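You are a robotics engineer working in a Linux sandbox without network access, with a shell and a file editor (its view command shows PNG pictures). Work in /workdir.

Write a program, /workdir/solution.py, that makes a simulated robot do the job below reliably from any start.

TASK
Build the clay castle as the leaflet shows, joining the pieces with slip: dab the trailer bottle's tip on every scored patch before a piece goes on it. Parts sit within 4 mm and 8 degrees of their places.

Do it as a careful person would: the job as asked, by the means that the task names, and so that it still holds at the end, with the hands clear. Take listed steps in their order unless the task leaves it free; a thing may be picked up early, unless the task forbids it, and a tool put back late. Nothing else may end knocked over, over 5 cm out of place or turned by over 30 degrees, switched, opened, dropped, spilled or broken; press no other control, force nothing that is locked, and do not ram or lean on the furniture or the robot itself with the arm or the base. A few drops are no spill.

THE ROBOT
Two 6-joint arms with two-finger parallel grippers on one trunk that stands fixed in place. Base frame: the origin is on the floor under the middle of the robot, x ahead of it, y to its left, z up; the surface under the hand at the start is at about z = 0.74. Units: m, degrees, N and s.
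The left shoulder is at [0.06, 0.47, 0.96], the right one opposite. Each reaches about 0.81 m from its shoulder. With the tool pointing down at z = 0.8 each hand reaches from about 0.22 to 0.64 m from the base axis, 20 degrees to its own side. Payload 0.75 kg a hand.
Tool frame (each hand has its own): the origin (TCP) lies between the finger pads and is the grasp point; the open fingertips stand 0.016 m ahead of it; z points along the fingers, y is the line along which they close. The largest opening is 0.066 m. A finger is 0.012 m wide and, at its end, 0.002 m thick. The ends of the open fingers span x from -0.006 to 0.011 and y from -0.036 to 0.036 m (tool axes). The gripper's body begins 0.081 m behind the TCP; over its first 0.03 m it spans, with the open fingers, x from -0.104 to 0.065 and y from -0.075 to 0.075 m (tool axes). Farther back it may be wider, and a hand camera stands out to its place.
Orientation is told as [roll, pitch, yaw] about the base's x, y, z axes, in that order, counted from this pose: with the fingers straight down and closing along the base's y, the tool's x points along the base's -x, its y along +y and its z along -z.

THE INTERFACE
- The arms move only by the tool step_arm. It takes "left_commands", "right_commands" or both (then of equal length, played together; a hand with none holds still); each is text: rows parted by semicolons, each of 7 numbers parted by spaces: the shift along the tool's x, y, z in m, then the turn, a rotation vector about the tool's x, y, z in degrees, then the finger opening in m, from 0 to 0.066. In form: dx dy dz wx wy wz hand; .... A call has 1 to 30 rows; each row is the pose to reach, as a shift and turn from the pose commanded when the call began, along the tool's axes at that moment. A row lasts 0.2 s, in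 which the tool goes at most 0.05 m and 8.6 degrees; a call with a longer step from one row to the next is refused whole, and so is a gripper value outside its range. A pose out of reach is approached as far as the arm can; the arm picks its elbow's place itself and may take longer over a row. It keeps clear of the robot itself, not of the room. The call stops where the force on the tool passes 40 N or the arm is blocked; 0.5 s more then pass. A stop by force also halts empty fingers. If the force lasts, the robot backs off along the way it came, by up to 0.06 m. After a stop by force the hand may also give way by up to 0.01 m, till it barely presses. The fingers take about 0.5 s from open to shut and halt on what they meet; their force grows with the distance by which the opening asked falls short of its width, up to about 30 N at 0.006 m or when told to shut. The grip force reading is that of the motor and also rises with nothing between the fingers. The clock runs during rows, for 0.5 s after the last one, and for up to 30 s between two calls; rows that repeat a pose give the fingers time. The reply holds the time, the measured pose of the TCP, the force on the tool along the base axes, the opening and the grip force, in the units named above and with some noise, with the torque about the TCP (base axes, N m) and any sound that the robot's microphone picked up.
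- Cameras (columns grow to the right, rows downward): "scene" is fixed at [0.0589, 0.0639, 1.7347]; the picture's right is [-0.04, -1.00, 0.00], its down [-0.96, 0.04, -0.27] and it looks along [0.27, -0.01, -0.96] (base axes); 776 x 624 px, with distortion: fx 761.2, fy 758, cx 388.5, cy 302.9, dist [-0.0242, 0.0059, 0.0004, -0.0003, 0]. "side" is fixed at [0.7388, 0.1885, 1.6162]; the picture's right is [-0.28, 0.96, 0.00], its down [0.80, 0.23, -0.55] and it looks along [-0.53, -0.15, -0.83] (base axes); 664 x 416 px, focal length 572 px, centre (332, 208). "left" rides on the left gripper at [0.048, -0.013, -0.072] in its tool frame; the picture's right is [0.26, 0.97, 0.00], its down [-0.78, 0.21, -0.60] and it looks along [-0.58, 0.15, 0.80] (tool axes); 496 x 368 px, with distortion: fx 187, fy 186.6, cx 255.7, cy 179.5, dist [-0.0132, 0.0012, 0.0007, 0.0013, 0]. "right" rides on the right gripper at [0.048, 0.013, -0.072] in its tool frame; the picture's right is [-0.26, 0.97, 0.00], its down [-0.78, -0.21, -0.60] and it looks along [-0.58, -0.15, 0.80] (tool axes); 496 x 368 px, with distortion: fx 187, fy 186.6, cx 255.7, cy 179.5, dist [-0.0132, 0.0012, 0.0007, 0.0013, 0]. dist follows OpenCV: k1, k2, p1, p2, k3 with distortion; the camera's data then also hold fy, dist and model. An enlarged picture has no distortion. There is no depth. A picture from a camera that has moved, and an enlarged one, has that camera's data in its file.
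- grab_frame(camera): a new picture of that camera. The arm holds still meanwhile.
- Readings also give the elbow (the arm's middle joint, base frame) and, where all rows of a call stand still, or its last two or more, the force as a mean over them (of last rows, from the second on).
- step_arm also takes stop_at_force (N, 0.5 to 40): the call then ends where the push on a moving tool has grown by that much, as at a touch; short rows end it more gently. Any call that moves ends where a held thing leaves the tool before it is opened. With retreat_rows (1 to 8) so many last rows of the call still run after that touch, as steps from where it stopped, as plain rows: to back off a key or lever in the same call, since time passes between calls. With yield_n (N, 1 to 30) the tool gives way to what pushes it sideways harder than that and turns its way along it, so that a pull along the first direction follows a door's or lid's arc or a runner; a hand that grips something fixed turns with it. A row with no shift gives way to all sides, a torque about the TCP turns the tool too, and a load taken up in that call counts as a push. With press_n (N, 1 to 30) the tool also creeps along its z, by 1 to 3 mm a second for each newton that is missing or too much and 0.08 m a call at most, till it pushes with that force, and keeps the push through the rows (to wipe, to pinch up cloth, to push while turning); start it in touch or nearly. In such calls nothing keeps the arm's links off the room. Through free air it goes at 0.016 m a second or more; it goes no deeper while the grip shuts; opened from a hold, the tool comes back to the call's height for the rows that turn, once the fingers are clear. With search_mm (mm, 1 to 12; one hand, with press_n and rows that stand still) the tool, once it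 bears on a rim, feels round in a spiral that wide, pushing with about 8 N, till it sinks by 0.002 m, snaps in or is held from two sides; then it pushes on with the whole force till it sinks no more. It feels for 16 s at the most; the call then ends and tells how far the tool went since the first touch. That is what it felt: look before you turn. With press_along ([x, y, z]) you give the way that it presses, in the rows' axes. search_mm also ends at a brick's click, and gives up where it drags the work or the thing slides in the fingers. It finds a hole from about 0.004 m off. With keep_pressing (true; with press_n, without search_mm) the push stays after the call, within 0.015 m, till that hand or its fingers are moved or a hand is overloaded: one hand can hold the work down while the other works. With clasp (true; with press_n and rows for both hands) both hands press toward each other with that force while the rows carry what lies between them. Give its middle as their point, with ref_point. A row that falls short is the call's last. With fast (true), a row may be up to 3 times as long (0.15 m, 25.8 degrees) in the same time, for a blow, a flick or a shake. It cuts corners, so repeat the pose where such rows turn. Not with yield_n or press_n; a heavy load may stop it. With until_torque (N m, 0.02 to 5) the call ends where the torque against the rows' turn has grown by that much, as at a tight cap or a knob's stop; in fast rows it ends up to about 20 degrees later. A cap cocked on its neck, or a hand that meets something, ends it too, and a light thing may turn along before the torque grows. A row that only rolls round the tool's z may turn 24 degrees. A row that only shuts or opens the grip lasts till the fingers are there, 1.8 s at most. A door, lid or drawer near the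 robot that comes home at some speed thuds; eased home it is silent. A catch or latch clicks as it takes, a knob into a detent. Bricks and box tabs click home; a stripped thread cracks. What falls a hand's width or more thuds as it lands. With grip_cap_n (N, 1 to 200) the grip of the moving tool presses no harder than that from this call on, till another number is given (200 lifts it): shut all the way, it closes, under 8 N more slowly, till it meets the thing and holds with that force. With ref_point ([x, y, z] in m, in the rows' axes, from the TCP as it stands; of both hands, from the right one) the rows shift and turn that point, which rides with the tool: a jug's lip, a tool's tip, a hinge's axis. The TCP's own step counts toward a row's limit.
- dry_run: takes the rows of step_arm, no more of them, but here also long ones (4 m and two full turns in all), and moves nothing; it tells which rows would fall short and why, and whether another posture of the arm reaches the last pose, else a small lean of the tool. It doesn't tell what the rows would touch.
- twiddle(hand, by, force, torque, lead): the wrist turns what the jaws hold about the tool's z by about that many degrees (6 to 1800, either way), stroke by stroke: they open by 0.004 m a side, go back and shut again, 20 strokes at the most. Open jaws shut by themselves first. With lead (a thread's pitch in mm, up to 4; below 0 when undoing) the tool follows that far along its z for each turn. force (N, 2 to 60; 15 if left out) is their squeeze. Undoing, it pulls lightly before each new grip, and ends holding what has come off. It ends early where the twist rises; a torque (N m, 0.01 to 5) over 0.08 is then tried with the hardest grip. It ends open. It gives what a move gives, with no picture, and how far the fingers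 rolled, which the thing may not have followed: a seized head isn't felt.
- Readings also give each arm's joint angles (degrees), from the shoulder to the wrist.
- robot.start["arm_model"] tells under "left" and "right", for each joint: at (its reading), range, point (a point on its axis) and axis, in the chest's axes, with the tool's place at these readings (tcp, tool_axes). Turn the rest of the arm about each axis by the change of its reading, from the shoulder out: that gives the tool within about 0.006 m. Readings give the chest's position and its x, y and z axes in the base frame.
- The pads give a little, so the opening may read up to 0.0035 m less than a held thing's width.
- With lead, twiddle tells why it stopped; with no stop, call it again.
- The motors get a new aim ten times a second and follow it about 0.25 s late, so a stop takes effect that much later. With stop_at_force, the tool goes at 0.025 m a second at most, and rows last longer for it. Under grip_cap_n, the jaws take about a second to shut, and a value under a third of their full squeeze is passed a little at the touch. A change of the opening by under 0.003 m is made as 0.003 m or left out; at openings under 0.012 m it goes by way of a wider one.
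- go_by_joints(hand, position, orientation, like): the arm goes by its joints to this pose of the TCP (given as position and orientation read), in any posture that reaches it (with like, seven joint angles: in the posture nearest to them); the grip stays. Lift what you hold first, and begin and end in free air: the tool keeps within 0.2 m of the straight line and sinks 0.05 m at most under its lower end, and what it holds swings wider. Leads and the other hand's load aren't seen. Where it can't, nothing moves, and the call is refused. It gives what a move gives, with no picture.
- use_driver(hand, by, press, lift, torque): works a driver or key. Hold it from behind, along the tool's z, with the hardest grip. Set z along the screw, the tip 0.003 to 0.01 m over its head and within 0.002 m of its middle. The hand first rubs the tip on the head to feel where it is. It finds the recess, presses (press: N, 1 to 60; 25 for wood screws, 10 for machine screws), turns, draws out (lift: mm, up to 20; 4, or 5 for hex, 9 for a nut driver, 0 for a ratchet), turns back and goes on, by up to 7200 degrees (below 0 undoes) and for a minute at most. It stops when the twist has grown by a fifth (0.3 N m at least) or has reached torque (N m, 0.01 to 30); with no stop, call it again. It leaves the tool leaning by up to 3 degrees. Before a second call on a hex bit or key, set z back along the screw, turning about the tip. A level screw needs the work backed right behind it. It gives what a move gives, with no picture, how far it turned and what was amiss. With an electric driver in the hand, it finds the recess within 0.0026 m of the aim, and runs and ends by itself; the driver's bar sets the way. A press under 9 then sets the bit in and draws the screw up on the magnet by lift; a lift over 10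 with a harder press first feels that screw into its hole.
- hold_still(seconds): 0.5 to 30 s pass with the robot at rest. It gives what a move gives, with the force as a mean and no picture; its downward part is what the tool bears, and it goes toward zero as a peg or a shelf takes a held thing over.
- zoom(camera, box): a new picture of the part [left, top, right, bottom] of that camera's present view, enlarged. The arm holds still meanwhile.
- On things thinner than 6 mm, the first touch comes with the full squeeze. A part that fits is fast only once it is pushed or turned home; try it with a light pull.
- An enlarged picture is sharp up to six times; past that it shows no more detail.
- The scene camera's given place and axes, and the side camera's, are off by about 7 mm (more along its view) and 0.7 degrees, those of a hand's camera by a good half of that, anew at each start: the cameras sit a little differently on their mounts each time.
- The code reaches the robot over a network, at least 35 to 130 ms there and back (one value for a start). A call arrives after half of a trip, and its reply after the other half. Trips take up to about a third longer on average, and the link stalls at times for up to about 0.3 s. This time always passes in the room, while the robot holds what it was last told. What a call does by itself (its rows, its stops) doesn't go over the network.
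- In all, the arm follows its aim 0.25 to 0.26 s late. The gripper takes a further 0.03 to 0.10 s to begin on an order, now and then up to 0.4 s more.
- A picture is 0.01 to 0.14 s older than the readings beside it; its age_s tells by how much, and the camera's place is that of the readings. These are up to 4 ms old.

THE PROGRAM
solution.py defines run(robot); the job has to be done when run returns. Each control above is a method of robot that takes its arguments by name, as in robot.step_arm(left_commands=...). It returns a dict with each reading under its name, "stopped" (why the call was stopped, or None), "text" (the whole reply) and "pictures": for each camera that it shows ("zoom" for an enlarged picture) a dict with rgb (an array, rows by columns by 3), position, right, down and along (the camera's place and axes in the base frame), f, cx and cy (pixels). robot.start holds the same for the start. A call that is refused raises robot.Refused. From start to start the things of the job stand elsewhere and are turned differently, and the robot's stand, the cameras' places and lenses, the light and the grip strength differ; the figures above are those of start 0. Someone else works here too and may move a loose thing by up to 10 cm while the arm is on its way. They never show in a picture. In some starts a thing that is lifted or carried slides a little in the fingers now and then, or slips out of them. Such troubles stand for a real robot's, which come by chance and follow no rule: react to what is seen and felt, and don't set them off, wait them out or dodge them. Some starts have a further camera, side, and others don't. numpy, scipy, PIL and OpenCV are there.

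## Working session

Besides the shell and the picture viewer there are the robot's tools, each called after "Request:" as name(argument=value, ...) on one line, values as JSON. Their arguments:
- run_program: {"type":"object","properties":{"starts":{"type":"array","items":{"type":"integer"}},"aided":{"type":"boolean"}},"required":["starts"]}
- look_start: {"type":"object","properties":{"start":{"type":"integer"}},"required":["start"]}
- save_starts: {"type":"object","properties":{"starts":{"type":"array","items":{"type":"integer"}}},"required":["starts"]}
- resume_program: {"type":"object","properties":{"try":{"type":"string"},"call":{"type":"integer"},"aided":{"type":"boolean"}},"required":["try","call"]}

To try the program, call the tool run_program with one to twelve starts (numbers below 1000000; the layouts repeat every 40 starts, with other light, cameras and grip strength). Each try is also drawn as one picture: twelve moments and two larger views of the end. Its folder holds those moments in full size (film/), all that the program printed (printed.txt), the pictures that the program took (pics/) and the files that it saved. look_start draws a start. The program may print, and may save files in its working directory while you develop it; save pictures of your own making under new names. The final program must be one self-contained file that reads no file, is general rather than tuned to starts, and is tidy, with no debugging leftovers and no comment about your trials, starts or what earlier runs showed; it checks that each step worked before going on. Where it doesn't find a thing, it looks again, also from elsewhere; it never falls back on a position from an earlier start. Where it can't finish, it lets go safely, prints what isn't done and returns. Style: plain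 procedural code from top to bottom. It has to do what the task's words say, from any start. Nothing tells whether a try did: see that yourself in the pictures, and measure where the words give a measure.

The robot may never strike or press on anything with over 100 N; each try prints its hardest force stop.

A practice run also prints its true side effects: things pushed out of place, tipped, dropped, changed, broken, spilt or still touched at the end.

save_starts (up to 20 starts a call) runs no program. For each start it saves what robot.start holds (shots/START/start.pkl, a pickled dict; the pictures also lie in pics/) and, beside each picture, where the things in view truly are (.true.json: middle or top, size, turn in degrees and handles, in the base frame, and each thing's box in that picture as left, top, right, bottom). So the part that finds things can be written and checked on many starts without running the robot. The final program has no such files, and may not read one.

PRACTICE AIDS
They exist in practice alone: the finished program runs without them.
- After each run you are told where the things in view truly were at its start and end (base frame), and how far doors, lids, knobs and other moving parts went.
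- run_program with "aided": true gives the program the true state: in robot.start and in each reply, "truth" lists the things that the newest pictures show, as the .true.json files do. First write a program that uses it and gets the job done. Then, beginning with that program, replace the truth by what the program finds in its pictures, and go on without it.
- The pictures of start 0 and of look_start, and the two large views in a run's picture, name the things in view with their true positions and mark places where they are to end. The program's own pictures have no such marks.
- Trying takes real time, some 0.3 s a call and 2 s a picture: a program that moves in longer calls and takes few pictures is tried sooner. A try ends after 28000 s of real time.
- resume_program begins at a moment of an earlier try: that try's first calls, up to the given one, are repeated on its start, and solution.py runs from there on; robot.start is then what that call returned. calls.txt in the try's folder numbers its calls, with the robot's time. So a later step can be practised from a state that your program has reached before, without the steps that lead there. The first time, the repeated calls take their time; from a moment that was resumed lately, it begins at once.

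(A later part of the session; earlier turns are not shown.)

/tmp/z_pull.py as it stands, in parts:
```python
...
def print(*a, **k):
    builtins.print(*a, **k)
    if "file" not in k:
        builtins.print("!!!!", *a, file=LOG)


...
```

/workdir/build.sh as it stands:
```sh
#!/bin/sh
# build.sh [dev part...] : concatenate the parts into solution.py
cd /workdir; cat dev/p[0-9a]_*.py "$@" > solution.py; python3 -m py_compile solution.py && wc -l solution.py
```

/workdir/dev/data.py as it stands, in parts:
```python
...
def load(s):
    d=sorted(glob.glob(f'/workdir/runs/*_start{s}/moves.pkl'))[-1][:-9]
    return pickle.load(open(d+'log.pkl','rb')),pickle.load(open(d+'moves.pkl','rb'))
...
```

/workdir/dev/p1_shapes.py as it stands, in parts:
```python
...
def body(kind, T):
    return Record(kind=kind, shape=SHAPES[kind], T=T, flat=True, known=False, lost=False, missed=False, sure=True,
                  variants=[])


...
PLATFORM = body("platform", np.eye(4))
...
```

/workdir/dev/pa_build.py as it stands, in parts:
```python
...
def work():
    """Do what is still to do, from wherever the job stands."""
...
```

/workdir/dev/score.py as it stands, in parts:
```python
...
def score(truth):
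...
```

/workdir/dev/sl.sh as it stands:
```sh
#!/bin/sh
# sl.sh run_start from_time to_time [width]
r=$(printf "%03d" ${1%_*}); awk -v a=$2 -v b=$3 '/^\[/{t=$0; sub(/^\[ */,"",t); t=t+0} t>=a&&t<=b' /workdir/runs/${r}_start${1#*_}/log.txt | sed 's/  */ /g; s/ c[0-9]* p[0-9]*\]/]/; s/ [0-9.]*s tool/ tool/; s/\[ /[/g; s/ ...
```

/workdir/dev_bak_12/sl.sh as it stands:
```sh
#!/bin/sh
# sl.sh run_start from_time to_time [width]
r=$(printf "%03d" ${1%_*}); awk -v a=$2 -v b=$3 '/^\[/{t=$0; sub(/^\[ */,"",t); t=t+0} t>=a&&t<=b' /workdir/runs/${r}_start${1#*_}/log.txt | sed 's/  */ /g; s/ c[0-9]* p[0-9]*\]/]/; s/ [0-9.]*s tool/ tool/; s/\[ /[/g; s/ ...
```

```bash
cd /workdir/dev; sed -i 's/^                  variants=\[\])$/                  variants=[], leeway=0.0)/' p1_shapes.py; sh sl.sh 60_6100 364 400 200; grep 'seats true\|SEAT' ../runs/060_start6100/log.txt | cut -c1-200; cat score.py; python3 score.py 60 | grep 6100
```

```text
[364] L56 r q0.88 h tool[-0.1 -0.5 -0.1][0.1 -0.1 -0.1] floor(405,0.90,0.80)[0.4 -0.2 -0.][0 0.1 0.1]
[364] seats true-mine win 1.0 -0.0 sho 1.2 -0.2 sho 0.3 0.6
[364] pick gate wall right tilt 30 at [409.3 65.3 748.] cost 1.1 
[370] miss [2.1 -2.1 -1.3][-0.8 -0.2 -0.4] F [1.0, 0.8, 2.6]
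[370] L57 r q0.81 h tool[-0.2 -0.6 0.2][0 -0.2 -0.] gate wall(277,0.83,0.72)[-0.3 0.3 -0.][0 0. 0.1]
[373] miss [-0.3 -0.4 0.1][-0.1 -0.2 -0.1] F [1.5, 0.7, 1.5]
[374] fingers 0.0 -> 8.9
[375] bring_to_castle gate wall
[379] L58 r q0.79 h0.77 tool[-0.2 0.7 0.][-0.2 0 0.] floor(240,0.80,0.65)[-0.1 -0.3 0.][0. 0. 0.1] held(306)[0 0.1 -0.9][0.1 -0.5 -0.1] true-mine [0. 1.5 -0.1]
[381] miss [-0.5 -0.3 -2.6][-0.2 -0.2 0.] F [0.3, -0.7, 0.9]
[381] L59 r q1.00 h0.76 tool[0.1 0 0.2][0 0. 0.] held(304)[0. 0 0.][0 0. 0.] true-mine [0.6 1.8 0.1]
[384] miss [-0.2 -0.6 1.5][0. 0. -0.5] F [0.7, -0.6, 2.2]
[384] L60 r q0.94 h0.83 tool[0.3 -0.4 -0.4][0. -0.1 -0.1] held(123)[0 0.1 -0.1][0 0. 0.] true-mine [0.3 1.7 0.4]
[387] touch miss [0.7 0.6 2.7][0.2 0.4 0.2] F [-0.1, -3.2, 10.6]
[387] touch_down -> 0.2 0.0s
[389] fingers 33.6 -> 34.0
[390] measure_castle -1
[394] L61 r q0.70 h tool[-0.3 0. -0.4][0. 0.2 0.] gate wall(211,0.72,0.56)[-0.1 0. 0.][0. -0.1 0.2] floor(546,0.95,0.90)[0.2 0.1 -0.][0 0.1 0.] true-mine [0.1 0.9 0.6]
[394] SEAT gate wall off [1.7 -1.3] true-mine [0.1 0.9 0.5]
[394] take_in gate wall age [177, 161]
[394] measure_castle 1
[396] L62 r q0.88 h tool[-0.1 -0.1 -0.2][0. -0.1 0.] floor(647,0.90,0.88)[-0.1 0. 0.][0 0. -0.1]
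[396] seats true-mine win 0.0 0.0 sho 0.2 -0.2 sho 0.4 0.4 gat 0.8 -0.2
[396] ROUND ['roof']
[396] pick bottle right tilt 20 at [421.9 -410.7 760.] cost 0.1 
[400] miss [0.8 1.6 2.1][0.4 0.1 0.2] F [1.2, -0.3, 2.6]
[400] L63 r q0.93 h tool[-0.1 0.1 0.1][-0.1 0.1 0.] bottle(186,0.95,0.90)[-0.5 0.1 -0.2][0.3 0.2 0.]
[  284 c143 p48]    SEAT window wall off [0.6 1.1] true-mine [-0.2 -0.   0.5]
[  287 c145 p49]    seats true-mine  win 0.2 0.2
[  328 c168 p56]    SEAT short wall off [-1.  -0.8] true-mine [0.6 1.1 0.6]
[  330 c170 p57]    seats true-mine  win 0.1 -0.0 sho 1.2 -0.3
[  361 c188 p63]    SEAT short wall off [-0.  -0.4] true-mine [-1.1  0.1  0.6]
[  364 c190 p64]    seats true-mine  win 1.0 -0.0 sho 1.2 -0.2 sho 0.3 0.6
[  394 c207 p69]    SEAT gate wall off [ 1.7 -1.3] true-mine [0.1 0.9 0.5]
[  396 c209 p70]    seats true-mine  win 0.0 0.0 sho 0.2 -0.2 sho 0.4 0.4 gat 0.8 -0.2
[  495 c263 p85]    SEAT roof off [2.6 0.4] true-mine [-1.  -0.5  0.8]
[  498 c265 p86]    seats true-mine  win 0.4 0.3 sho 0.5 -0.1 sho 0.4 0.4 gat 0.9 -0.1 roo -0.4 0.7
[  581 c309 p98]    SEAT turret off [1.3 1.5] true-mine [ 0.1 -0.  -0.4]
[  586 c311 p99]    seats true-mine  win 0.3 0.4 sho 1.0 -0.1 sho 0.4 0.4 gat 0.4 -0.2 roo -0.2 0.7 tur 0.0 -0.3
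[  757 c402 p124]    SEAT spire off [1.4 1.4] true-mine [ 0.  -0.4  0.4]
[  763 c404 p125]    seats true-mine  win 0.4 0.7 sho 0.6 -0.3 sho 0.4 0.4 gat 0.2 -0.2 roo -0.3 0.9 tur 0.6 0.4 spi -0.2 0.0
[  799 c426 p132]    SEAT tower off [0.3 0.5] true-mine [ 0.5 -0.   1.1]
[  804 c428 p133]    seats true-mine  win 0.4 0.6 sho 0.1 -0.3 sho 0.4 0.4 gat 0.2 -0.3 roo -0.0 0.8 tur 0.6 0.3 spi 0.0 0.0 tow 0.2 0.6
[  849 c451 p139]    SEAT tower off [-2.6  0.7] true-mine [-1.5  0.4  0.2]
[  855 c453 p140]    seats true-mine  win 1.4 0.4 sho 1.1 -0.3 sho 0.5 0.5 gat 1.3 -0.1 roo 1.4 0.7 tur 1.7 0.4 spi 0.9 -0.2 tow 0.9 0.3 tow 0.7 0.5
[  952 c506 p154]    SEAT cone off [0.7 0.3] true-mine [2.4 0.6 0.5]
[  957 c508 p155]    seats true-mine  win 1.2 -0.6 sho -0.3 -0.3 sho 0.5 -0.5 gat 1.2 -1.3 roo 1.1 -0.1 tur 0.7 -0.4 spi 0.9 -1.0 tow 0.5 -0.4 tow 1.2 -0.3 con 0.8 -0.8
[  992 c526 p160]    SEAT cone off [-0.9  0.8] true-mine [-0.4  0.6  0.7]
[  996 c528 p161]    seats true-mine  win 1.0 -0.6 sho -0.4 -0.3 sho 0.5 -0.5 gat 1.3 -1.3 roo 1.1 -0.2 tur 0.3 -0.5 spi 1.0 -1.0 tow 0.6 -0.5 tow 0.7 -0.3 con 0.8 -0.8 con 1.1 -0.3
import sys,glob,pickle,numpy as np
np.set_printoptions(precision=1,suppress=True,linewidth=220)
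W={'window wall':[(0,22,90)],'gate wall':[(0,-22,90)],'short wall':[(-37,0,0),(37,0,0)],'battlement roof':[(0,0,90)],'square turret':[(0,0,0)],'pyramid spire':[(0,0,0)],'round tower':[(-68.3,0,0),(68.3,0,0)],'cone roof':[(-68.3,0,0),(68.3,0,0)]}
Z={'window wall':33,'gate wall':33,'short wall':33,'battlement roof':70,'square turret':85,'pyramid spire':116,'round tower':40,'cone roof':96}
def score(truth):
    f=[t for t in truth if t['name']=='castle floor'][0];a=np.radians(f['yaw']);R=np.array([[np.cos(a),-np.sin(a),0],[np.sin(a),np.cos(a),0],[0,0,1]]);out=[]
    for t in truth:
        if t['name'] in W:
            p=(np.array(t['centre'])-f['centre'])@R*1000+[0,-6.5,0]
            x,y,_=min(W[t['name']],key=lambda w:abs(w[0]-p[0]));e=p-[x,y,Z[t['name']]]
            turn=(t['yaw']-f['yaw']+45)%90-45 if t['name'] not in('round tower','cone roof') else 0
            out.append((t['name'].split()[0][:4],e,turn,t['tilt']))
    return out
if __name__=='__main__':
  for d in sorted(sum([glob.glob('/workdir/runs/%03d_*'%int(r)) for r in sys.argv[1:]],[])):
    if not glob.glob(d+"/L*.pkl"): continue
    try: truth=pickle.load(open(d+'/end.pkl','rb'))
    except FileNotFoundError: truth=pickle.load(open(sorted(glob.glob(d+'/L*.pkl'))[-1],'rb'))[3]
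    o=score(truth)
    print(d.split('/')[-1],len(o),'max %.1f mm %.0f deg tilt %.0f |'%(max(np.linalg.norm(e) for _,e,_,_ in o),max(abs(t) for _,_,t,_ in o),max(t for *_,t in o)),' '.join('%s(%.1f,%.1f,%.1f)'%(n,*e) for n,e,_,_ in o if np.linalg.norm(e)>1.8))
060_start6100 11 max 4.3 mm 1 deg tilt 1 | gate(3.4,-2.6,0.0) wind(2.0,0.4,0.0) roun(-2.0,0.2,0.0) cone(1.4,-1.2,-0.0) batt(3.2,0.4,-0.0) pyra(2.2,0.4,-0.0)
```

```bash
cd /workdir/dev; cat > /tmp/t10.py <<'E'
import sys;sys.path.insert(0,'/workdir/dev')
from score import *
import collections
S=collections.defaultdict(list)
for d in sorted(sum([glob.glob('/workdir/runs/%03d_*'%r) for r in map(int,sys.argv[1:])],[])):
    try: truth=pickle.load(open(d+'/end.pkl','rb'))
    except FileNotFoundError: continue
    for n,e,t,_ in score(truth):
        if np.linalg.norm(e)<8: S[n].append(e)
for n,E in S.items():
    E=np.array(E);r=np.linalg.norm(E,axis=1);print(n,len(E),'mean',E.mean(0),'sd',E.std(0),'top',np.sort(r)[-6:])
E
python3 /tmp/t10.py 56 57 58 59 60
```

```text
gate 49 mean [-0.1 -0.4  0. ] sd [1.1 0.9 0.1] top [1.8 2.1 2.1 2.5 3.4 4.3]
wind 49 mean [-0.1  1.   0.1] sd [0.9 1.2 0.3] top [2.5 2.5 2.6 2.7 2.9 6.6]
shor 98 mean [-0.5 -0.2  0.1] sd [1.1 0.9 0.3] top [2.6 2.7 3.  3.  3.2 3.2]
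roun 98 mean [-0.1  0.1  0.5] sd [1.  0.9 0.5] top [2.5 2.6 2.7 2.8 2.8 3.2]
cone 98 mean [-0.2  0.1  0.2] sd [1.  1.2 0.4] top [2.9 3.2 3.3 3.4 3.6 4.9]
batt 49 mean [0.1 0.  0.4] sd [1.1 1.2 0.5] top [2.5 2.6 2.7 3.3 3.6 4.6]
squa 49 mean [-0.1  0.3  0.1] sd [1.2 1.4 0.4] top [2.5 2.5 2.5 2.8 3.4 6.6]
pyra 49 mean [-0.   0.1  0.2] sd [1.  1.2 0.6] top [2.1 2.1 2.3 2.5 2.7 4.9]
```

```bash
cd /workdir
./build.sh dev/z_debug.py; awk 'length>120' dev/p[0-9a]_*.py
```

```text
2876 solution.py
```

Request:
run_program(starts=[6096,6103,6153,6154,6155,6156,6157,6158,6159,6136,6143,6148], aided=true)

```text
start 6096: the program ran to its end; ended at 981 s after 514 calls; force stops 0; side effects: none; picture: runs/063_start6096/film.png
truly, at the start (base frame, m): castle floor middle [0.397, -0.168, 0.753], turned 93.0 degrees; gate wall middle [0.323, 0.02, 0.776], turned -90.0 degrees; window wall middle [0.395, 0.005, 0.776], turned -90.0 degrees; short wall middle [0.307, -0.277, 0.776], turned 99.0 degrees; round tower middle [0.215, 0.207, 0.758], turned 0.0 degrees; cone roof middle [0.215, -0.137, 0.769], turned 55.0 degrees; short wall middle [0.424, 0.098, 0.776], turned -37.0 degrees; round tower middle [0.255, 0.067, 0.783], turned 20.0 degrees; cone roof middle [0.272, -0.368, 0.769], turned -68.0 degrees; battlement roof middle [0.375, -0.348, 0.758], turned -90.0 degrees; square turret middle [0.212, -0.058, 0.762], turned -150.0 degrees; pyramid spire middle [0.306, -0.19, 0.765], turned -27.0 degrees; slip trailer bottle middle [0.345, -0.455, 0.829], turned -90.0 degrees; clay pieces board middle [0.315, -0.17, 0.744], turned -90.0 degrees; wire scoring tool middle [0.473, 0.109, 0.746], turned -86.0 degrees; trailer stand middle [0.345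, -0.455, 0.786], turned -90.0 degrees
truly, at the end (base frame, m): castle floor middle [0.397, -0.168, 0.753], turned 93.0 degrees; gate wall middle [0.413, -0.166, 0.786], turned -87.0 degrees; window wall middle [0.368, -0.169, 0.786], turned -87.0 degrees; short wall middle [0.392, -0.206, 0.786], turned 2.0 degrees; round tower middle [0.389, -0.101, 0.794], turned -180.0 degrees; cone roof middle [0.388, -0.1, 0.849], turned -27.0 degrees; short wall middle [0.389, -0.132, 0.786], turned -178.0 degrees; round tower middle [0.395, -0.236, 0.794], turned 82.0 degrees; cone roof middle [0.394, -0.236, 0.849], turned -68.0 degrees; battlement roof middle [0.39, -0.168, 0.824], turned -87.0 degrees; square turret middle [0.389, -0.168, 0.838], turned -86.0 degrees; pyramid spire middle [0.39, -0.167, 0.869], turned 3.0 degrees; slip trailer bottle middle [0.346, -0.457, 0.829], turned -86.0 degrees; trailer stand middle [0.343, -0.457, 0.786], turned -90.0 degrees; black engobe brush middle [0.468, 0.55, 0.746], turned -88.0 degrees; slip brush middle [0.468, 0.32, 0.746], turned -93.0 degrees
846 s: the right hand lost its hold
905 s: the right hand lost its hold

start 6103: the program ran to its end; ended at 1032 s after 538 calls; force stops 0; side effects: none; picture: runs/063_start6103/film.png
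truly, at the start (base frame, m): castle floor middle [0.373, -0.069, 0.753], turned -91.0 degrees; gate wall middle [0.331, 0.122, 0.776], turned -91.0 degrees; window wall middle [0.403, 0.106, 0.776], turned -91.0 degrees; short wall middle [0.262, -0.006, 0.776], turned 117.0 degrees; round tower middle [0.419, 0.231, 0.783], turned -26.0 degrees; cone roof middle [0.205, -0.203, 0.769], turned -162.0 degrees; short wall middle [0.209, 0.08, 0.776], turned -135.0 degrees; round tower middle [0.271, 0.248, 0.783], turned 104.0 degrees; cone roof middle [0.246, -0.277, 0.769], turned 140.0 degrees; battlement roof middle [0.342, -0.264, 0.758], turned 160.0 degrees; square turret middle [0.211, -0.021, 0.762], turned -22.0 degrees; pyramid spire middle [0.21, -0.115, 0.765], turned 36.0 degrees; slip trailer bottle middle [0.345, -0.353, 0.829], turned -91.0 degrees; trailer stand middle [0.345, -0.353, 0.786], turned -91.0 degrees; clay pieces board middle [0.32, -0.068, 0.744], turned -91.0 degrees; castle leaflet middle [0.572, -0.09, 0.873], turned -90.0 degrees
truly, at the end (base frame, m): castle floor middle [0.372, -0.068, 0.753], turned -91.0 degrees; gate wall middle [0.357, -0.067, 0.786], turned -91.0 degrees; window wall middle [0.403, -0.069, 0.786], turned -90.0 degrees; short wall middle [0.381, -0.03, 0.786], turned 178.0 degrees; round tower middle [0.38, 0.0, 0.794], turned 138.0 degrees; cone roof middle [0.381, 0.0, 0.849], turned 124.0 degrees; short wall middle [0.378, -0.106, 0.786], turned 178.0 degrees; round tower middle [0.377, -0.137, 0.793], turned 102.0 degrees; cone roof middle [0.378, -0.137, 0.849], turned 64.0 degrees; battlement roof middle [0.381, -0.068, 0.823], turned -91.0 degrees; square turret middle [0.38, -0.068, 0.837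], turned -91.0 degrees; pyramid spire middle [0.379, -0.068, 0.868], turned -1.0 degrees; slip trailer bottle middle [0.341, -0.352, 0.829], turned -87.0 degrees; black engobe brush middle [0.468, 0.65, 0.746], turned -88.0 degrees; trailer stand middle [0.341, -0.353, 0.786], turned -92.0 degrees; slip brush middle [0.468, 0.42, 0.746], turned -93.0 degrees
114 s: the left arm stopped: out of reach
426 s: the right hand lost its hold

start 6153: the program ran to its end; ended at 1016 s after 517 calls; force stops 0; side effects: none; picture: runs/063_start6153/film.png
truly, at the start (base frame, m): castle floor middle [0.424, 0.008, 0.753], turned -89.0 degrees; gate wall middle [0.377, 0.197, 0.776], turned -89.0 degrees; window wall middle [0.449, 0.183, 0.776], turned -89.0 degrees; short wall middle [0.334, 0.097, 0.776], turned -173.0 degrees; round tower middle [0.28, 0.154, 0.783], turned 109.0 degrees; cone roof middle [0.301, -0.205, 0.769], turned 94.0 degrees; short wall middle [0.263, -0.016, 0.776], turned 97.0 degrees; round tower middle [0.397, 0.294, 0.783], turned -64.0 degrees; cone roof middle [0.315, -0.294, 0.769], turned 179.0 degrees; battlement roof middle [0.426, -0.195, 0.758], turned -179.0 degrees; square turret middle [0.311, 0.018, 0.762], turned -26.0 degrees; pyramid spire middle [0.328, -0.064, 0.765], turned 31.0 degrees; slip trailer bottle middle [0.404, -0.278, 0.829], turned -89.0 degrees; clay pieces board middle [0.371, 0.007, 0.744], turned -89.0 degrees; trailer stand middle [0.404, -0.278, 0.786], turned -89.0 degrees; wire scoring tool middle [0.523, 0.259, 0.746], turned -86.0 degrees
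truly, at the end (base frame, m): castle floor middle [0.424, 0.007, 0.753], turned -89.0 degrees; gate wall middle [0.408, 0.009, 0.786], turned 91.0 degrees; window wall middle [0.453, 0.009, 0.786], turned 91.0 degrees; short wall middle [0.43, 0.045, 0.786], turned -180.0 degrees; round tower middle [0.43, -0.06, 0.794], turned 110.0 degrees; cone roof middle [0.43, 0.076, 0.849], turned -76.0 degrees; short wall middle [0.43, -0.028, 0.786], turned -179.0 degrees; round tower middle [0.429, 0.075, 0.794], turned 27.0 degrees; cone roof middle [0.431, -0.06, 0.849], turned -64.0 degrees; battlement roof middle [0.431, 0.009, 0.823], turned 90.0 degrees; square turret middle [0.43, 0.008, 0.837], turned -89.0 degrees; pyramid spire middle [0.43, 0.007, 0.868], turned 1.0 degrees; black engobe brush middle [0.518, 0.7, 0.746], turned -88.0 degrees; slip brush middle [0.518, 0.47, 0.746], turned -93.0 degrees; slip trailer bottle middle [0.399, -0.282, 0.829], turned -93.0 degrees; trailer stand middle [0.4, -0.281, 0.786], turned -91.0 degrees
714 s: the left hand lost its hold

start 6154: the program ran to its end; ended at 889 s after 481 calls; force stops 0; side effects: slip trailer on the floor; picture: runs/063_start6154/film.png
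truly, at the start (base frame, m): castle floor middle [0.518, -0.02, 0.753], turned -90.0 degrees; gate wall middle [0.473, 0.17, 0.776], turned -90.0 degrees; window wall middle [0.545, 0.155, 0.776], turned -90.0 degrees; short wall middle [0.356, -0.107, 0.776], turned 135.0 degrees; round tower middle [0.559, 0.235, 0.783], turned 126.0 degrees; cone roof middle [0.405, -0.155, 0.769], turned -90.0 degrees; short wall middle [0.467, -0.169, 0.776], turned 119.0 degrees; round tower middle [0.534, 0.304, 0.783], turned 167.0 degrees; cone roof middle [0.365, -0.251, 0.769], turned -159.0 degrees; battlement roof middle [0.543, -0.187, 0.758], turned -40.0 degrees; square turret middle [0.363, 0.254, 0.762], turned -22.0 degrees; pyramid spire middle [0.355, 0.19, 0.765], turned -73.0 degrees; slip trailer bottle middle [0.495, -0.305, 0.829], turned -90.0 degrees; trailer stand middle [0.495, -0.305, 0.786], turned -90.0 degrees; clay pieces board middle [0.465, -0.02, 0.744], turned -90.0 degrees; wire scoring tool middle [0.623, 0.259, 0.746], turned -86.0 degrees
truly, at the end (base frame, m): castle floor middle [0.522, -0.021, 0.753], turned -88.0 degrees; gate wall middle [0.506, -0.021, 0.786], turned -88.0 degrees; window wall middle [0.55, -0.019, 0.786], turned -88.0 degrees; short wall middle [0.531, -0.057, 0.786], turned -178.0 degrees; round tower middle [0.426, 0.011, 0.783], turned 37.0 degrees; cone roof middle [0.405, -0.155, 0.769], turned -90.0 degrees; short wall middle [0.526, 0.016, 0.786], turned -178.0 degrees; round tower middle [0.385, 0.052, 0.783], turned 150.0 degrees; cone roof middle [0.365, -0.251, 0.769], turned -159.0 degrees; battlement roof middle [0.529, -0.021, 0.823], turned 92.0 degrees; square turret middle [0.529, -0.02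, 0.838], turned -178.0 degrees; pyramid spire middle [0.355, 0.19, 0.765], turned -73.0 degrees; trailer stand middle [0.489, -0.302, 0.786], turned -89.0 degrees; black engobe brush middle [0.618, 0.7, 0.746], turned -88.0 degrees; slip brush middle [0.618, 0.47, 0.746], turned -93.0 degrees
703 s: the bottle is not seen in the fingers
755 s: the right hand could only lay down what it held
824 s: the stand is not where the right hand expected it
882 s: the right hand could only lay down what it held
_things()
    ~~~~~~~~~~~^^
  File "solution.py", line 1557, in find_things
    for piece in WORLD.pieces * WORLD.floor.lost:  # Without the floor, the clay's colour was only a guess.
                 ~~~~~~~~~~~~~^~~~~~~~~~~~~~~~~~
TypeError: can't multiply sequence by non-int of type 'numpy.bool'

start 6155: the program ran to its end; ended at 1102 s after 545 calls; force stops 0; side effects: none; picture: runs/063_start6155/film.png
truly, at the start (base frame, m): castle floor middle [0.39, -0.159, 0.753], turned -92.0 degrees; gate wall middle [0.323, 0.02, 0.776], turned -90.0 degrees; window wall middle [0.395, 0.005, 0.776], turned -90.0 degrees; short wall middle [0.495, 0.075, 0.751], turned -94.0 degrees; round tower middle [0.233, -0.04, 0.783], turned 134.0 degrees; cone roof middle [0.275, -0.292, 0.769], turned 68.0 degrees; short wall middle [0.212, 0.203, 0.744], turned 42.0 degrees; round tower middle [0.412, 0.117, 0.783], turned 31.0 degrees; cone roof middle [0.287, -0.364, 0.769], turned -146.0 degrees; battlement roof middle [0.375, -0.348, 0.758], turned -90.0 degrees; square turret middle [0.361, -0.009, 0.762], turned 0.0 degrees; pyramid spire middle [0.217, -0.368, 0.765], turned 75.0 degrees; slip trailer bottle middle [0.345, -0.455,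 0.829], turned -90.0 degrees; wire scoring tool middle [0.472, 0.111, 0.746], turned -85.0 degrees; trailer stand middle [0.345, -0.455, 0.786], turned -90.0 degrees; wooden spoon middle [0.512, 0.25, 0.747], turned -89.0 degrees
truly, at the end (base frame, m): castle floor middle [0.388, -0.16, 0.753], turned -92.0 degrees; gate wall middle [0.372, -0.159, 0.786], turned -92.0 degrees; window wall middle [0.417, -0.159, 0.786], turned -92.0 degrees; short wall middle [0.396, -0.122, 0.786], turned 178.0 degrees; round tower middle [0.398, -0.091, 0.793], turned -124.0 degrees; cone roof middle [0.398, -0.093, 0.849], turned -7.0 degrees; short wall middle [0.392, -0.197, 0.786], turned -3.0 degrees; round tower middle [0.392, -0.229, 0.794], turned 57.0 degrees; cone roof middle [0.393, -0.228, 0.849], turned -134.0 degrees; battlement roof middle [0.394, -0.16, 0.824], turned -92.0 degrees; square turret middle [0.395, -0.16, 0.839], turned -2.0 degrees; pyramid spire middle [0.394, -0.16, 0.87], turned 88.0 degrees; slip trailer bottle middle [0.342, -0.457, 0.829], turned -90.0 degrees; trailer stand middle [0.344, -0.456, 0.786], turned -90.0 degrees; black engobe brush middle [0.468, 0.55, 0.746], turned -88.0 degrees; slip brush middle [0.468, 0.32, 0.746], turned -93.0 degrees
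181 s: the short wall is not where the left hand expected it

start 6156: the program ran to its end; ended at 981 s after 493 calls; force stops 0; side effects: none; picture: runs/063_start6156/film.png
truly, at the start (base frame, m): castle floor middle [0.418, -0.02, 0.753], turned -90.0 degrees; gate wall middle [0.373, 0.17, 0.776], turned -90.0 degrees; window wall middle [0.445, 0.155, 0.776], turned -90.0 degrees; short wall middle [0.349, -0.051, 0.776], turned -75.0 degrees; round tower middle [0.273, 0.189, 0.783], turned -131.0 degrees; cone roof middle [0.305, -0.155, 0.769], turned -90.0 degrees; short wall middle [0.285, 0.037, 0.776], turned 142.0 degrees; round tower middle [0.333, 0.289, 0.783], turned 83.0 degrees; cone roof middle [0.344, -0.226, 0.769], turned 107.0 degrees; battlement roof middle [0.455, -0.166, 0.758], turned -177.0 degrees; square turret middle [0.255, -0.285, 0.762], turned -133.0 degrees; pyramid spire middle [0.319, 0.104, 0.765], turned 94.0 degrees; slip trailer bottle middle [0.395, -0.305, 0.829], turned -90.0 degrees; trailer stand middle [0.395, -0.305, 0.786], turned -90.0 degrees; clay pieces board middle [0.365, -0.02, 0.744], turned -90.0 degrees; castle leaflet middle [0.622, -0.04, 0.873], turned -90.0 degrees
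truly, at the end (base frame, m): castle floor middle [0.418, -0.02, 0.753], turned -90.0 degrees; gate wall middle [0.403, -0.021, 0.786], turned -90.0 degrees; window wall middle [0.448, -0.019, 0.786], turned 90.0 degrees; short wall middle [0.424, 0.019, 0.786], turned 0.0 degrees; round tower middle [0.426, -0.087, 0.793], turned -129.0 degrees; cone roof middle [0.425, 0.048, 0.85], turned -150.0 degrees; short wall middle [0.425, -0.057, 0.786], turned 180.0 degrees; round tower middle [0.425, 0.049, 0.794], turned -113.0 degrees; cone roof middle [0.425, -0.087, 0.849], turned 34.0 degrees; battlement roof middle [0.424, -0.021, 0.823], turned 90.0 degrees; square turret middle [0.425, -0.022, 0.838], turned 180.0 degrees; pyramid spire middle [0.424, -0.023, 0.869], turned 179.0 degrees; slip trailer bottle middle [0.393, -0.307, 0.829], turned -93.0 degrees; black engobe brush middle [0.518, 0.7, 0.746], turned -88.0 degrees; slip brush middle [0.518, 0.47, 0.746], turned -93.0 degrees; trailer stand middle [0.393, -0.307, 0.786], turned -90.0 degrees
674 s: the spire is not where the left hand expected it

start 6157: the program ran to its end; ended at 996 s after 550 calls; force stops 0; side effects: none; picture: runs/063_start6157/film.png
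truly, at the start (base frame, m): castle floor middle [0.476, 0.029, 0.753], turned -90.0 degrees; gate wall middle [0.43, 0.219, 0.776], turned -90.0 degrees; window wall middle [0.502, 0.204, 0.776], turned -90.0 degrees; short wall middle [0.388, 0.061, 0.776], turned 46.0 degrees; round tower middle [0.389, 0.194, 0.783], turned 72.0 degrees; cone roof middle [0.312, 0.195, 0.769], turned -64.0 degrees; short wall middle [0.373, 0.106, 0.776], turned 98.0 degrees; round tower middle [0.382, 0.278, 0.783], turned -136.0 degrees; cone roof middle [0.33, -0.212, 0.769], turned 1.0 degrees; battlement roof middle [0.334, -0.124, 0.758], turned 80.0 degrees; square turret middle [0.312, 0.126, 0.762], turned -50.0 degrees; pyramid spire middle [0.457, 0.307, 0.765], turned 93.0 degrees; slip trailer bottle middle [0.452, -0.256, 0.829], turned -90.0 degrees; clay pieces board middle [0.422, 0.029, 0.744], turned -90.0 degrees; trailer stand middle [0.452, -0.256, 0.786], turned -90.0 degrees; wire scoring tool middle [0.573, 0.309, 0.746], turned -86.0 degrees
truly, at the end (base frame, m): castle floor middle [0.476, 0.029, 0.753], turned -90.0 degrees; gate wall middle [0.46, 0.029, 0.786], turned -90.0 degrees; window wall middle [0.505, 0.03, 0.786], turned 90.0 degrees; short wall middle [0.483, 0.066, 0.786], turned 0.0 degrees; round tower middle [0.482, -0.038, 0.793], turned 101.0 degrees; cone roof middle [0.483, 0.098, 0.849], turned -21.0 degrees; short wall middle [0.483, -0.007, 0.786], turned 0.0 degrees; round tower middle [0.483, 0.099, 0.794], turned 60.0 degrees; cone roof middle [0.483, -0.038, 0.849], turned 165.0 degrees; battlement roof middle [0.483, 0.03, 0.823], turned 90.0 degrees; square turret middle [0.481, 0.03, 0.838], turned -90.0 degrees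; pyramid spire middle [0.482, 0.03, 0.869], turned 90.0 degrees; slip brush middle [0.568, 0.52, 0.746], turned -93.0 degrees; black engobe brush middle [0.568, 0.75, 0.746], turned -88.0 degrees; slip trailer bottle middle [0.45, -0.258, 0.829], turned -100.0 degrees; trailer stand middle [0.45, -0.258, 0.786], turned -89.0 degrees
530 s: the left hand lost its hold
551 s: the left hand lost its hold
573 s: the left hand lost its hold

start 6158: the program ran to its end; ended at 974 s after 511 calls; force stops 0; side effects: none; picture: runs/063_start6158/film.png
truly, at the start (base frame, m): castle floor middle [0.419, -0.12, 0.753], turned -90.0 degrees; gate wall middle [0.373, 0.07, 0.776], turned -90.0 degrees; window wall middle [0.445, 0.055, 0.776], turned -90.0 degrees; short wall middle [0.254, -0.078, 0.776], turned -13.0 degrees; round tower middle [0.456, 0.256, 0.758], turned -3.0 degrees; cone roof middle [0.356, -0.267, 0.769], turned 101.0 degrees; short wall middle [0.269, -0.132, 0.776], turned -33.0 degrees; round tower middle [0.464, 0.13, 0.783], turned -88.0 degrees; cone roof middle [0.263, -0.323, 0.769], turned 33.0 degrees; battlement roof middle [0.465, -0.283, 0.758], turned 173.0 degrees; square turret middle [0.308, 0.15, 0.762], turned 80.0 degrees; pyramid spire middle [0.308, -0.197, 0.765], turned 99.0 degrees; slip trailer bottle middle [0.395, -0.405, 0.829], turned -90.0 degrees; clay pieces board middle [0.365, -0.12, 0.744], turned -90.0 degrees; trailer stand middle [0.395, -0.405, 0.786], turned -90.0 degrees; wire scoring tool middle [0.523, 0.159, 0.746], turned -86.0 degrees
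truly, at the end (base frame, m): castle floor middle [0.414, -0.123, 0.753], turned -89.0 degrees; gate wall middle [0.399, -0.122, 0.786], turned -89.0 degrees; window wall middle [0.442, -0.12, 0.786], turned -89.0 degrees; short wall middle [0.421, -0.159, 0.786], turned 0.0 degrees; round tower middle [0.422, -0.19, 0.793], turned 16.0 degrees; cone roof middle [0.419, -0.053, 0.85], turned 161.0 degrees; short wall middle [0.421, -0.086, 0.786], turned 0.0 degrees; round tower middle [0.418, -0.054, 0.794], turned -56.0 degrees; cone roof middle [0.422, -0.191, 0.849], turned -27.0 degrees; battlement roof middle [0.42, -0.122, 0.823], turned 91.0 degrees; square turret middle [0.421, -0.123, 0.838], turned 91.0 degrees; pyramid spire middle [0.421, -0.123, 0.87], turned 91.0 degrees; slip trailer bottle middle [0.393, -0.407, 0.829], turned -80.0 degrees; trailer stand middle [0.392, -0.407, 0.786], turned -91.0 degrees; black engobe brush middle [0.518, 0.6, 0.746], turned -88.0 degrees; slip brush middle [0.518, 0.37, 0.746], turned -93.0 degrees

start 6159: the program ran to its end; ended at 995 s after 507 calls; force stops 0; side effects: none; picture: runs/063_start6159/film.png
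truly, at the start (base frame, m): castle floor middle [0.418, -0.02, 0.753], turned -90.0 degrees; gate wall middle [0.373, 0.17, 0.776], turned -90.0 degrees; window wall middle [0.445, 0.155, 0.776], turned -90.0 degrees; short wall middle [0.273, 0.162, 0.776], turned 71.0 degrees; round tower middle [0.444, 0.244, 0.783], turned -67.0 degrees; cone roof middle [0.259, -0.117, 0.769], turned -92.0 degrees; short wall middle [0.272, 0.04, 0.776], turned -1.0 degrees; round tower middle [0.261, 0.224, 0.783], turned -52.0 degrees; cone roof middle [0.255, -0.215, 0.769], turned -122.0 degrees; battlement roof middle [0.423, -0.21, 0.758], turned -18.0 degrees; square turret middle [0.256, 0.1, 0.762], turned -139.0 degrees; pyramid spire middle [0.329, -0.016, 0.765], turned -87.0 degrees; slip trailer bottle middle [0.395, -0.305, 0.829], turned -90.0 degrees; trailer stand middle [0.395, -0.305, 0.786], turned -90.0 degrees; clay pieces board middle [0.365, -0.02, 0.744], turned -90.0 degrees; wire scoring tool middle [0.523, 0.259, 0.746], turned -86.0 degrees
truly, at the end (base frame, m): castle floor middle [0.418, -0.019, 0.753], turned -90.0 degrees; gate wall middle [0.403, -0.019, 0.786], turned 90.0 degrees; window wall middle [0.448, -0.018, 0.786], turned 90.0 degrees; short wall middle [0.425, -0.056, 0.786], turned 0.0 degrees; round tower middle [0.426, 0.049, 0.794], turned 101.0 degrees; cone roof middle [0.425, 0.047, 0.849], turned 166.0 degrees; short wall middle [0.426, 0.019, 0.786], turned 180.0 degrees; round tower middle [0.425, -0.089, 0.793], turned -25.0 degrees; cone roof middle [0.424, -0.087, 0.849], turned 164.0 degrees; battlement roof middle [0.426, -0.018, 0.823], turned 90.0 degrees; square turret middle [0.426, -0.019, 0.839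], turned 0.0 degrees; pyramid spire middle [0.426, -0.018, 0.87], turned -90.0 degrees; slip trailer bottle middle [0.395, -0.306, 0.829], turned -83.0 degrees; black engobe brush middle [0.518, 0.7, 0.746], turned -88.0 degrees; slip brush middle [0.518, 0.47, 0.746], turned -93.0 degrees; trailer stand middle [0.394, -0.306, 0.786], turned -90.0 degrees

start 6136: the program ran to its end; ended at 0 s after 0 calls; force stops 0; side effects: none; picture: runs/063_start6136/film.png
truly, at the start (base frame, m): castle floor middle [0.397, -0.168, 0.753], turned 93.0 degrees; gate wall middle [0.323, 0.02, 0.776], turned -90.0 degrees; window wall middle [0.395, 0.005, 0.776], turned -90.0 degrees; short wall middle [0.307, -0.277, 0.776], turned 99.0 degrees; round tower middle [0.215, 0.207, 0.758], turned 0.0 degrees; cone roof middle [0.215, -0.137, 0.769], turned 55.0 degrees; short wall middle [0.424, 0.098, 0.776], turned -37.0 degrees; round tower middle [0.255, 0.067, 0.783], turned 20.0 degrees; cone roof middle [0.272, -0.368, 0.769], turned -68.0 degrees; battlement roof middle [0.375, -0.348, 0.758], turned -90.0 degrees; square turret middle [0.212, -0.058, 0.762], turned -150.0 degrees; pyramid spire middle [0.306, -0.19, 0.765], turned -27.0 degrees; slip trailer bottle middle [0.345, -0.455, 0.829], turned -90.0 degrees; clay pieces board middle [0.315, -0.17, 0.744], turned -90.0 degrees; trailer stand middle [0.345, -0.455, 0.786], turned -90.0 degrees; wire scoring tool middle [0.473, 0.109, 0.746], turned -86.0 degrees
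truly, at the end (base frame, m): castle floor middle [0.397, -0.168, 0.753], turned 93.0 degrees; gate wall middle [0.323, 0.02, 0.776], turned -90.0 degrees; window wall middle [0.395, 0.005, 0.776], turned -90.0 degrees; short wall middle [0.307, -0.277, 0.776], turned 99.0 degrees; round tower middle [0.215, 0.207, 0.758], turned 0.0 degrees; cone roof middle [0.215, -0.137, 0.769], turned 55.0 degrees; short wall middle [0.424, 0.098, 0.776], turned -37.0 degrees; round tower middle [0.255, 0.067, 0.783], turned 20.0 degrees; cone roof middle [0.272, -0.368, 0.769], turned -68.0 degrees; battlement roof middle [0.375, -0.348, 0.758], turned -90.0 degrees; square turret middle [0.212, -0.058, 0.762], turned -150.0 degrees; pyramid spire middle [0.306, -0.19, 0.765], turned -27.0 degrees; slip trailer bottle middle [0.345, -0.455, 0.829], turned -90.0 degrees; clay pieces board middle [0.315, -0.17, 0.744], turned -90.0 degrees; trailer stand middle [0.345, -0.455, 0.786], turned -90.0 degrees; wire scoring tool middle [0.473, 0.109, 0.746], turned -86.0 degrees
0 s: the left arm cannot reach there
0 s: the left arm cannot reach there
0 s: the left arm cannot reach there
0 s: the left arm cannot reach there
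0 s: the left arm cannot reach there
0 s: the left arm cannot reach there
0 s: the left arm cannot reach there
0 s: the left arm cannot reach there
0 s: the left arm cannot reach there
0 s: the left arm cannot reach there
0 s: the left arm cannot reach there
0 s: the left arm cannot reach there

start 6143: the program ran to its end; ended at 1147 s after 574 calls; force stops 0; side effects: none; picture: runs/063_start6143/film.png
truly, at the start (base frame, m): castle floor middle [0.373, -0.069, 0.753], turned -91.0 degrees; gate wall middle [0.331, 0.122, 0.776], turned -91.0 degrees; window wall middle [0.403, 0.106, 0.776], turned -91.0 degrees; short wall middle [0.262, -0.006, 0.776], turned 117.0 degrees; round tower middle [0.419, 0.231, 0.783], turned -26.0 degrees; cone roof middle [0.205, -0.203, 0.769], turned -162.0 degrees; short wall middle [0.209, 0.08, 0.776], turned -135.0 degrees; round tower middle [0.271, 0.248, 0.783], turned 104.0 degrees; cone roof middle [0.246, -0.277, 0.769], turned 140.0 degrees; battlement roof middle [0.342, -0.264, 0.758], turned 160.0 degrees; square turret middle [0.211, -0.021, 0.762], turned -22.0 degrees; pyramid spire middle [0.21, -0.115, 0.765], turned 36.0 degrees; slip trailer bottle middle [0.345, -0.353, 0.829], turned -91.0 degrees; clay pieces board middle [0.32, -0.068, 0.744], turned -91.0 degrees; trailer stand middle [0.345, -0.353, 0.786], turned -91.0 degrees; castle leaflet middle [0.572, -0.09, 0.873], turned -90.0 degrees
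truly, at the end (base frame, m): castle floor middle [0.374, -0.069, 0.753], turned -91.0 degrees; gate wall middle [0.359, -0.067, 0.786], turned -90.0 degrees; window wall middle [0.403, -0.066, 0.786], turned -90.0 degrees; short wall middle [0.381, -0.031, 0.786], turned 178.0 degrees; round tower middle [0.381, 0.001, 0.794], turned 153.0 degrees; cone roof middle [0.38, 0.0, 0.849], turned 16.0 degrees; short wall middle [0.38, -0.105, 0.786], turned -1.0 degrees; round tower middle [0.379, -0.138, 0.793], turned 119.0 degrees; cone roof middle [0.379, -0.138, 0.849], turned 63.0 degrees; battlement roof middle [0.38, -0.069, 0.823], turned -92.0 degrees; square turret middle [0.381, -0.069, 0.838], turned -91.0 degrees; pyramid spire middle [0.38, -0.068, 0.869], turned -1.0 degrees; slip trailer bottle middle [0.342, -0.352, 0.829], turned -92.0 degrees; black engobe brush middle [0.468, 0.65, 0.746], turned -88.0 degrees; trailer stand middle [0.342, -0.353, 0.786], turned -91.0 degrees; slip brush middle [0.468, 0.42, 0.746], turned -93.0 degrees
98 s: the turret is not where it seemed to lie
152 s: the turret is not where it seemed to lie
206 s: the turret is not where it seemed to lie

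start 6148: the program ran to its end; ended at 1426 s after 655 calls; force stops 0; side effects: scoring tool was pushed out of place; picture: runs/063_start6148/film.png
truly, at the start (base frame, m): castle floor middle [0.419, -0.02, 0.753], turned -90.0 degrees; gate wall middle [0.373, 0.17, 0.776], turned -90.0 degrees; window wall middle [0.445, 0.155, 0.776], turned -90.0 degrees; short wall middle [0.268, -0.022, 0.776], turned -11.0 degrees; round tower middle [0.526, 0.287, 0.768], turned -120.0 degrees; cone roof middle [0.353, -0.166, 0.769], turned 66.0 degrees; short wall middle [0.359, 0.356, 0.744], turned -169.0 degrees; round tower middle [0.319, 0.178, 0.783], turned 108.0 degrees; cone roof middle [0.287, -0.23, 0.769], turned 86.0 degrees; battlement roof middle [0.46, -0.198, 0.758], turned 111.0 degrees; square turret middle [0.279, 0.1, 0.762], turned -56.0 degrees; pyramid spire middle [0.28, -0.071, 0.765], turned -157.0 degrees; slip trailer bottle middle [0.395, -0.305, 0.829], turned -90.0 degrees; clay pieces board middle [0.365, -0.02, 0.744], turned -90.0 degrees; trailer stand middle [0.395, -0.305, 0.786], turned -90.0 degrees; castle leaflet middle [0.622, -0.04, 0.873], turned -90.0 degrees
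truly, at the end (base frame, m): castle floor middle [0.417, -0.021, 0.753], turned -90.0 degrees; gate wall middle [0.401, -0.022, 0.786], turned 90.0 degrees; window wall middle [0.444, -0.022, 0.786], turned -90.0 degrees; short wall middle [0.423, 0.016, 0.786], turned 0.0 degrees; round tower middle [0.423, -0.088, 0.794], turned 86.0 degrees; cone roof middle [0.424, 0.048, 0.849], turned 6.0 degrees; short wall middle [0.423, -0.055, 0.786], turned -1.0 degrees; round tower middle [0.424, 0.048, 0.794], turned -57.0 degrees; cone roof middle [0.425, -0.088, 0.849], turned 146.0 degrees; battlement roof middle [0.422, -0.021, 0.823], turned -89.0 degrees; square turret middle [0.423, -0.021, 0.838], turned -90.0 degrees; pyramid spire middle [0.423, -0.02, 0.869], turned 91.0 degrees; slip trailer bottle middle [0.385, -0.31, 0.829], turned -88.0 degrees; black engobe brush middle [0.518, 0.7, 0.746], turned -88.0 degrees; slip brush middle [0.515, 0.47, 0.746], turned -86.0 degrees; trailer stand middle [0.386, -0.31, 0.786], turned -91.0 degrees
265 s: the left hand lost its hold
```

```bash
cd /workdir/dev; python3 score.py 63 | cut -c1-120; cat ../runs/063_start6136/log.txt | head -5; sed -n '/^def find_things/,$p' p8_locate.py; sed -n '/^def scene_plan/,/^def /p' p8_locate.py | head -50; grep -n '^def ' p7_look.py p8_locate.py
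```

```text
063_start6096 11 max 2.5 mm 1 deg tilt 1 | roun(-1.0,-2.0,1.0)
063_start6103 11 max 2.6 mm 1 deg tilt 1 | wind(0.5,2.5,0.0) shor(-1.2,1.8,0.0) batt(-0.2,2.5,-0.0) squa(-0.1,1.5,-1.0)
063_start6143 11 max 3.5 mm 1 deg tilt 1 | wind(-3.5,0.4,0.0) roun(-1.8,-0.7,1.0) cone(-0.8,-1.7,-0.0)
063_start6148 11 max 3.0 mm 1 deg tilt 1 | wind(1.0,-1.5,0.0) shor(-3.0,-0.5,0.0) cone(-1.3,1.5,-0.0)
063_start6153 11 max 2.3 mm 1 deg tilt 1 | gate(-2.3,-0.5,0.0) roun(-1.2,-1.7,1.0) shor(-1.9,-1.1,0.0) batt(-1.9,0.5,-0.
063_start6154 11 max 292.1 mm 15 deg tilt 1 | roun(33.0,-101.3,-10.0) cone(61.5,-128.1,-80.0) roun(-9.4,-140.9,-10.0) co
063_start6155 11 max 2.1 mm 1 deg tilt 2 | wind(-2.0,0.4,0.0)
063_start6156 11 max 3.0 mm 1 deg tilt 1 | wind(-1.0,1.5,0.0) shor(-2.0,-0.5,0.0) roun(-1.3,1.5,0.0) squa(2.0,0.5,-0.0) 
063_start6157 11 max 2.0 mm 0 deg tilt 1 | roun(-1.7,0.5,1.0) squa(-1.0,-1.5,-0.0)
063_start6158 11 max 2.6 mm 1 deg tilt 0 | wind(-2.5,-0.5,0.0) cone(-1.6,-0.3,1.0)
063_start6159 11 max 2.4 mm 0 deg tilt 2 | wind(-1.0,1.5,0.0) roun(0.3,1.5,1.0) cone(2.3,0.5,-0.0) shor(-1.0,1.5,0.0) ba
[    0 c0 p0] recover 
!!!! 0 s: the left arm cannot reach there
[    0 c0 p0] recover 
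!!!! 0 s: the left arm cannot reach there
[    0 c0 p0] recover 
def find_things():
    """Look over the table with the scene camera, and with the hands for what that does not show."""
    locate(scene_plan(), True)
    left, right = WORLD.arms
    for arm, along in ((left, -0.2), (left, -0.38), (right, 0.0), (right, 0.24)):
        if any(t.lost for t in WORLD.things) and left.held is None and right.held is None:
            for piece in WORLD.pieces * WORLD.floor.lost:  # Without the floor, the clay's colour was only a guess.
                piece.lost = True
            locate(hand_plan(arm, along), False)
    for thing in WORLD.things:
        thing.missed = False


def bottle_is_home():
    return np.linalg.norm((inverse(WORLD.stand.T @ IN_STAND) @ WORLD.bottle.T)[:3, 3]) < 15 * MM


def aligned(T, piece):
    """Of the poses that have the same outline as T, the one turned least from the piece's."""
    turns = [v.turn for v in piece.variants] or [np.eye(4)]
    return max((T @ turn @ like for turn in turns for like in likes_of(piece.shape)),
               key=lambda A: np.trace(A[:3, :3].T @ piece.T[:3, :3]))


def telling_side(piece, sides_seen):
    """The direction from which a look would tell most about a piece."""
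    faces = [(piece.T @ v.turn)[:3, 2] for v in piece.variants if v.odds > piece.variants[0].odds - 2.01]
    if "wall" in piece.kind:
        faces = [piece.T[:3, 1], -piece.T[:3, 1]]
    home = shoulder_of(nearest_arm(middle_of(piece))) - middle_of(piece)
    sides = [np.array([0.7 * np.cos(a), 0.7 * np.sin(a), 0.71]) for a in np.arange(16) * np.pi / 8]
    return max(sides, key=lambda side: sum(np.clip(face @ side, 0, 0.6) for face in faces) * (not piece.known)
               + 0.5 * home @ side - 2 * sum(max(side @ seen - 0.55, 0) for seen in sides_seen))


def refute(piece):
    piece.lost = True
    WORLD.refuted.append((outline_kind(piece), middle_of(piece)))


def inspect(piece):
    """Look at a piece from several sides till two good looks agree on its pose and it is clear which way up it is."""
    arm = nearest_arm(middle_of(piece))
    sides_seen, last, last_match = [], None, 0.0
    while not (piece.sure and (piece.known or not piece.variants)):
        if len(sides_seen) == (3 if last is None else 6):
            if piece.sure:
                if piece.kind in LONG_WALLS:
                    tell_long_walls_apart(0.0)
                piece.known = True
                return
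            refute(piece)
            raise Trouble(f"the {piece.kind} is not where it seemed to lie")
        use_arm(arm)
        arm.asked = WIDEST
        sides_seen.append(telling_side(piece, sides_seen))
        go_view(arm, middle_of(piece), 0.14 + piece.shape.radius, sides_seen[-1])
        try:
            look(arm, [piece], corners_of(piece), 0.45,
                 [] if piece.sure else [piece.T] + [aligned(T, piece) for T in piece.rivals])
        except Trouble:
            if piece.sure:
                refute(piece)
                raise
            continue
        if last is not None and not piece.sure:
            last = aligned(last, piece)
            turned = rot_vector(last[:3, :3].T @ piece.T[:3, :3]) * [1, 1, piece.shape.turns > 0]
            piece.sure = (np.linalg.norm(apply(last, piece.shape.middle) - middle_of(piece)) < 6 * MM
                          and np.linalg.norm(turned) < 6 * DEG and (last_match + piece.match) / 2 > 0.7)
        last, last_match = piece.T, piece.match
def scene_plan():
    """A plan of the table from enlarged scene pictures, set right by the board's outline."""
    for arm in WORLD.arms:
        park(arm)
    picture = view_of(WORLD.robot.grab_frame(camera="scene")["pictures"]["scene"])
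    first = WORLD.leaflet is None
    if first:
        WORLD.board = find_board(picture)
    board = WORLD.board
    area = board_grid(np.arange(-0.5, 0.381, 0.02), np.arange(-0.14, 0.201, 0.02), [0.02])
    plan = plan_of(picture, [view_of(WORLD.robot.zoom(camera="scene", box=box)["pictures"]["zoom"])
                             for box in tile_boxes(picture, area)])
    for view, share in ((halved(plan), 1), (halved(plan), 0.5), (plan, 0.5)):
        view.T, doubt = plan.T, share * spread([2, 2, 10], [0.6, 0.6, 0.5])
        match = fit(view, [board], [freedom(None, doubt, middle_of(board))], [PLATFORM], wide=view is not plan)
        plan.T = view.T
    if match < 0.3:
        raise Trouble("the board is not seen")
    if first:
        leaflet = WORLD.leaflet = body("leaflet", board.T @ pose(None, (0.021, 0.1615, 0)))
        fit(cropped(plan, middle_of(leaflet), 0.35, 1.5 * MM), [leaflet],
            [freedom([leaflet], spread([3.5, 12, 0], [0, 0, 0.7]), leaflet.T[:3, 3].copy())])
        WORLD.fixtures += [board, leaflet]
    return plan


def hand_plan(arm, along):
p7_look.py:5:def corners_of(*things):
p7_look.py:9:def hand_view(arm, points, least=0.5):
p7_look.py:24:def find_fingers(arm, enough):
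p7_look.py:42:def colours_of(view, thing, others):
p7_look.py:50:def best_fit(view, things, focus, freedoms_for, tries, clay=None, **options):
p7_look.py:78:def fit_held(arm, view):
p7_look.py:114:def loose_spread(thing, width):
p7_look.py:122:def camera_doubt(arm):
p7_look.py:132:def look(arm, focus, points, least=0.5, rivals=(), widths=(1, 1, 2.5, 2.5)):
p7_look.py:180:def unseen_from(arm, tool, points, things):
p7_look.py:188:def go_view(arm, point, distance, wanted, marks=np.zeros((0, 3))):
p7_look.py:215:def use_arm(arm):
p8_locate.py:8:def board_grid(xs, ys, zs):
p8_locate.py:12:def plan_of(picture, tiles):
p8_locate.py:22:def scene_plan():
p8_locate.py:48:def hand_plan(arm, along):
p8_locate.py:56:def outline_kind(thing):
p8_locate.py:60:def take_over(thing, found, survey):
p8_locate.py:76:def locate(plan, check):
p8_locate.py:110:def find_things():
p8_locate.py:123:def bottle_is_home():
p8_locate.py:127:def aligned(T, piece):
p8_locate.py:134:def telling_side(piece, sides_seen):
p8_locate.py:145:def refute(piece):
p8_locate.py:150:def inspect(piece):
```

Request:
save_starts(starts=[6136])

```text
shots/6136: start.pkl, pics/000_scene.true.json, pics/000_right.true.json, pics/000_left.true.json, pics/000_side.true.json
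```

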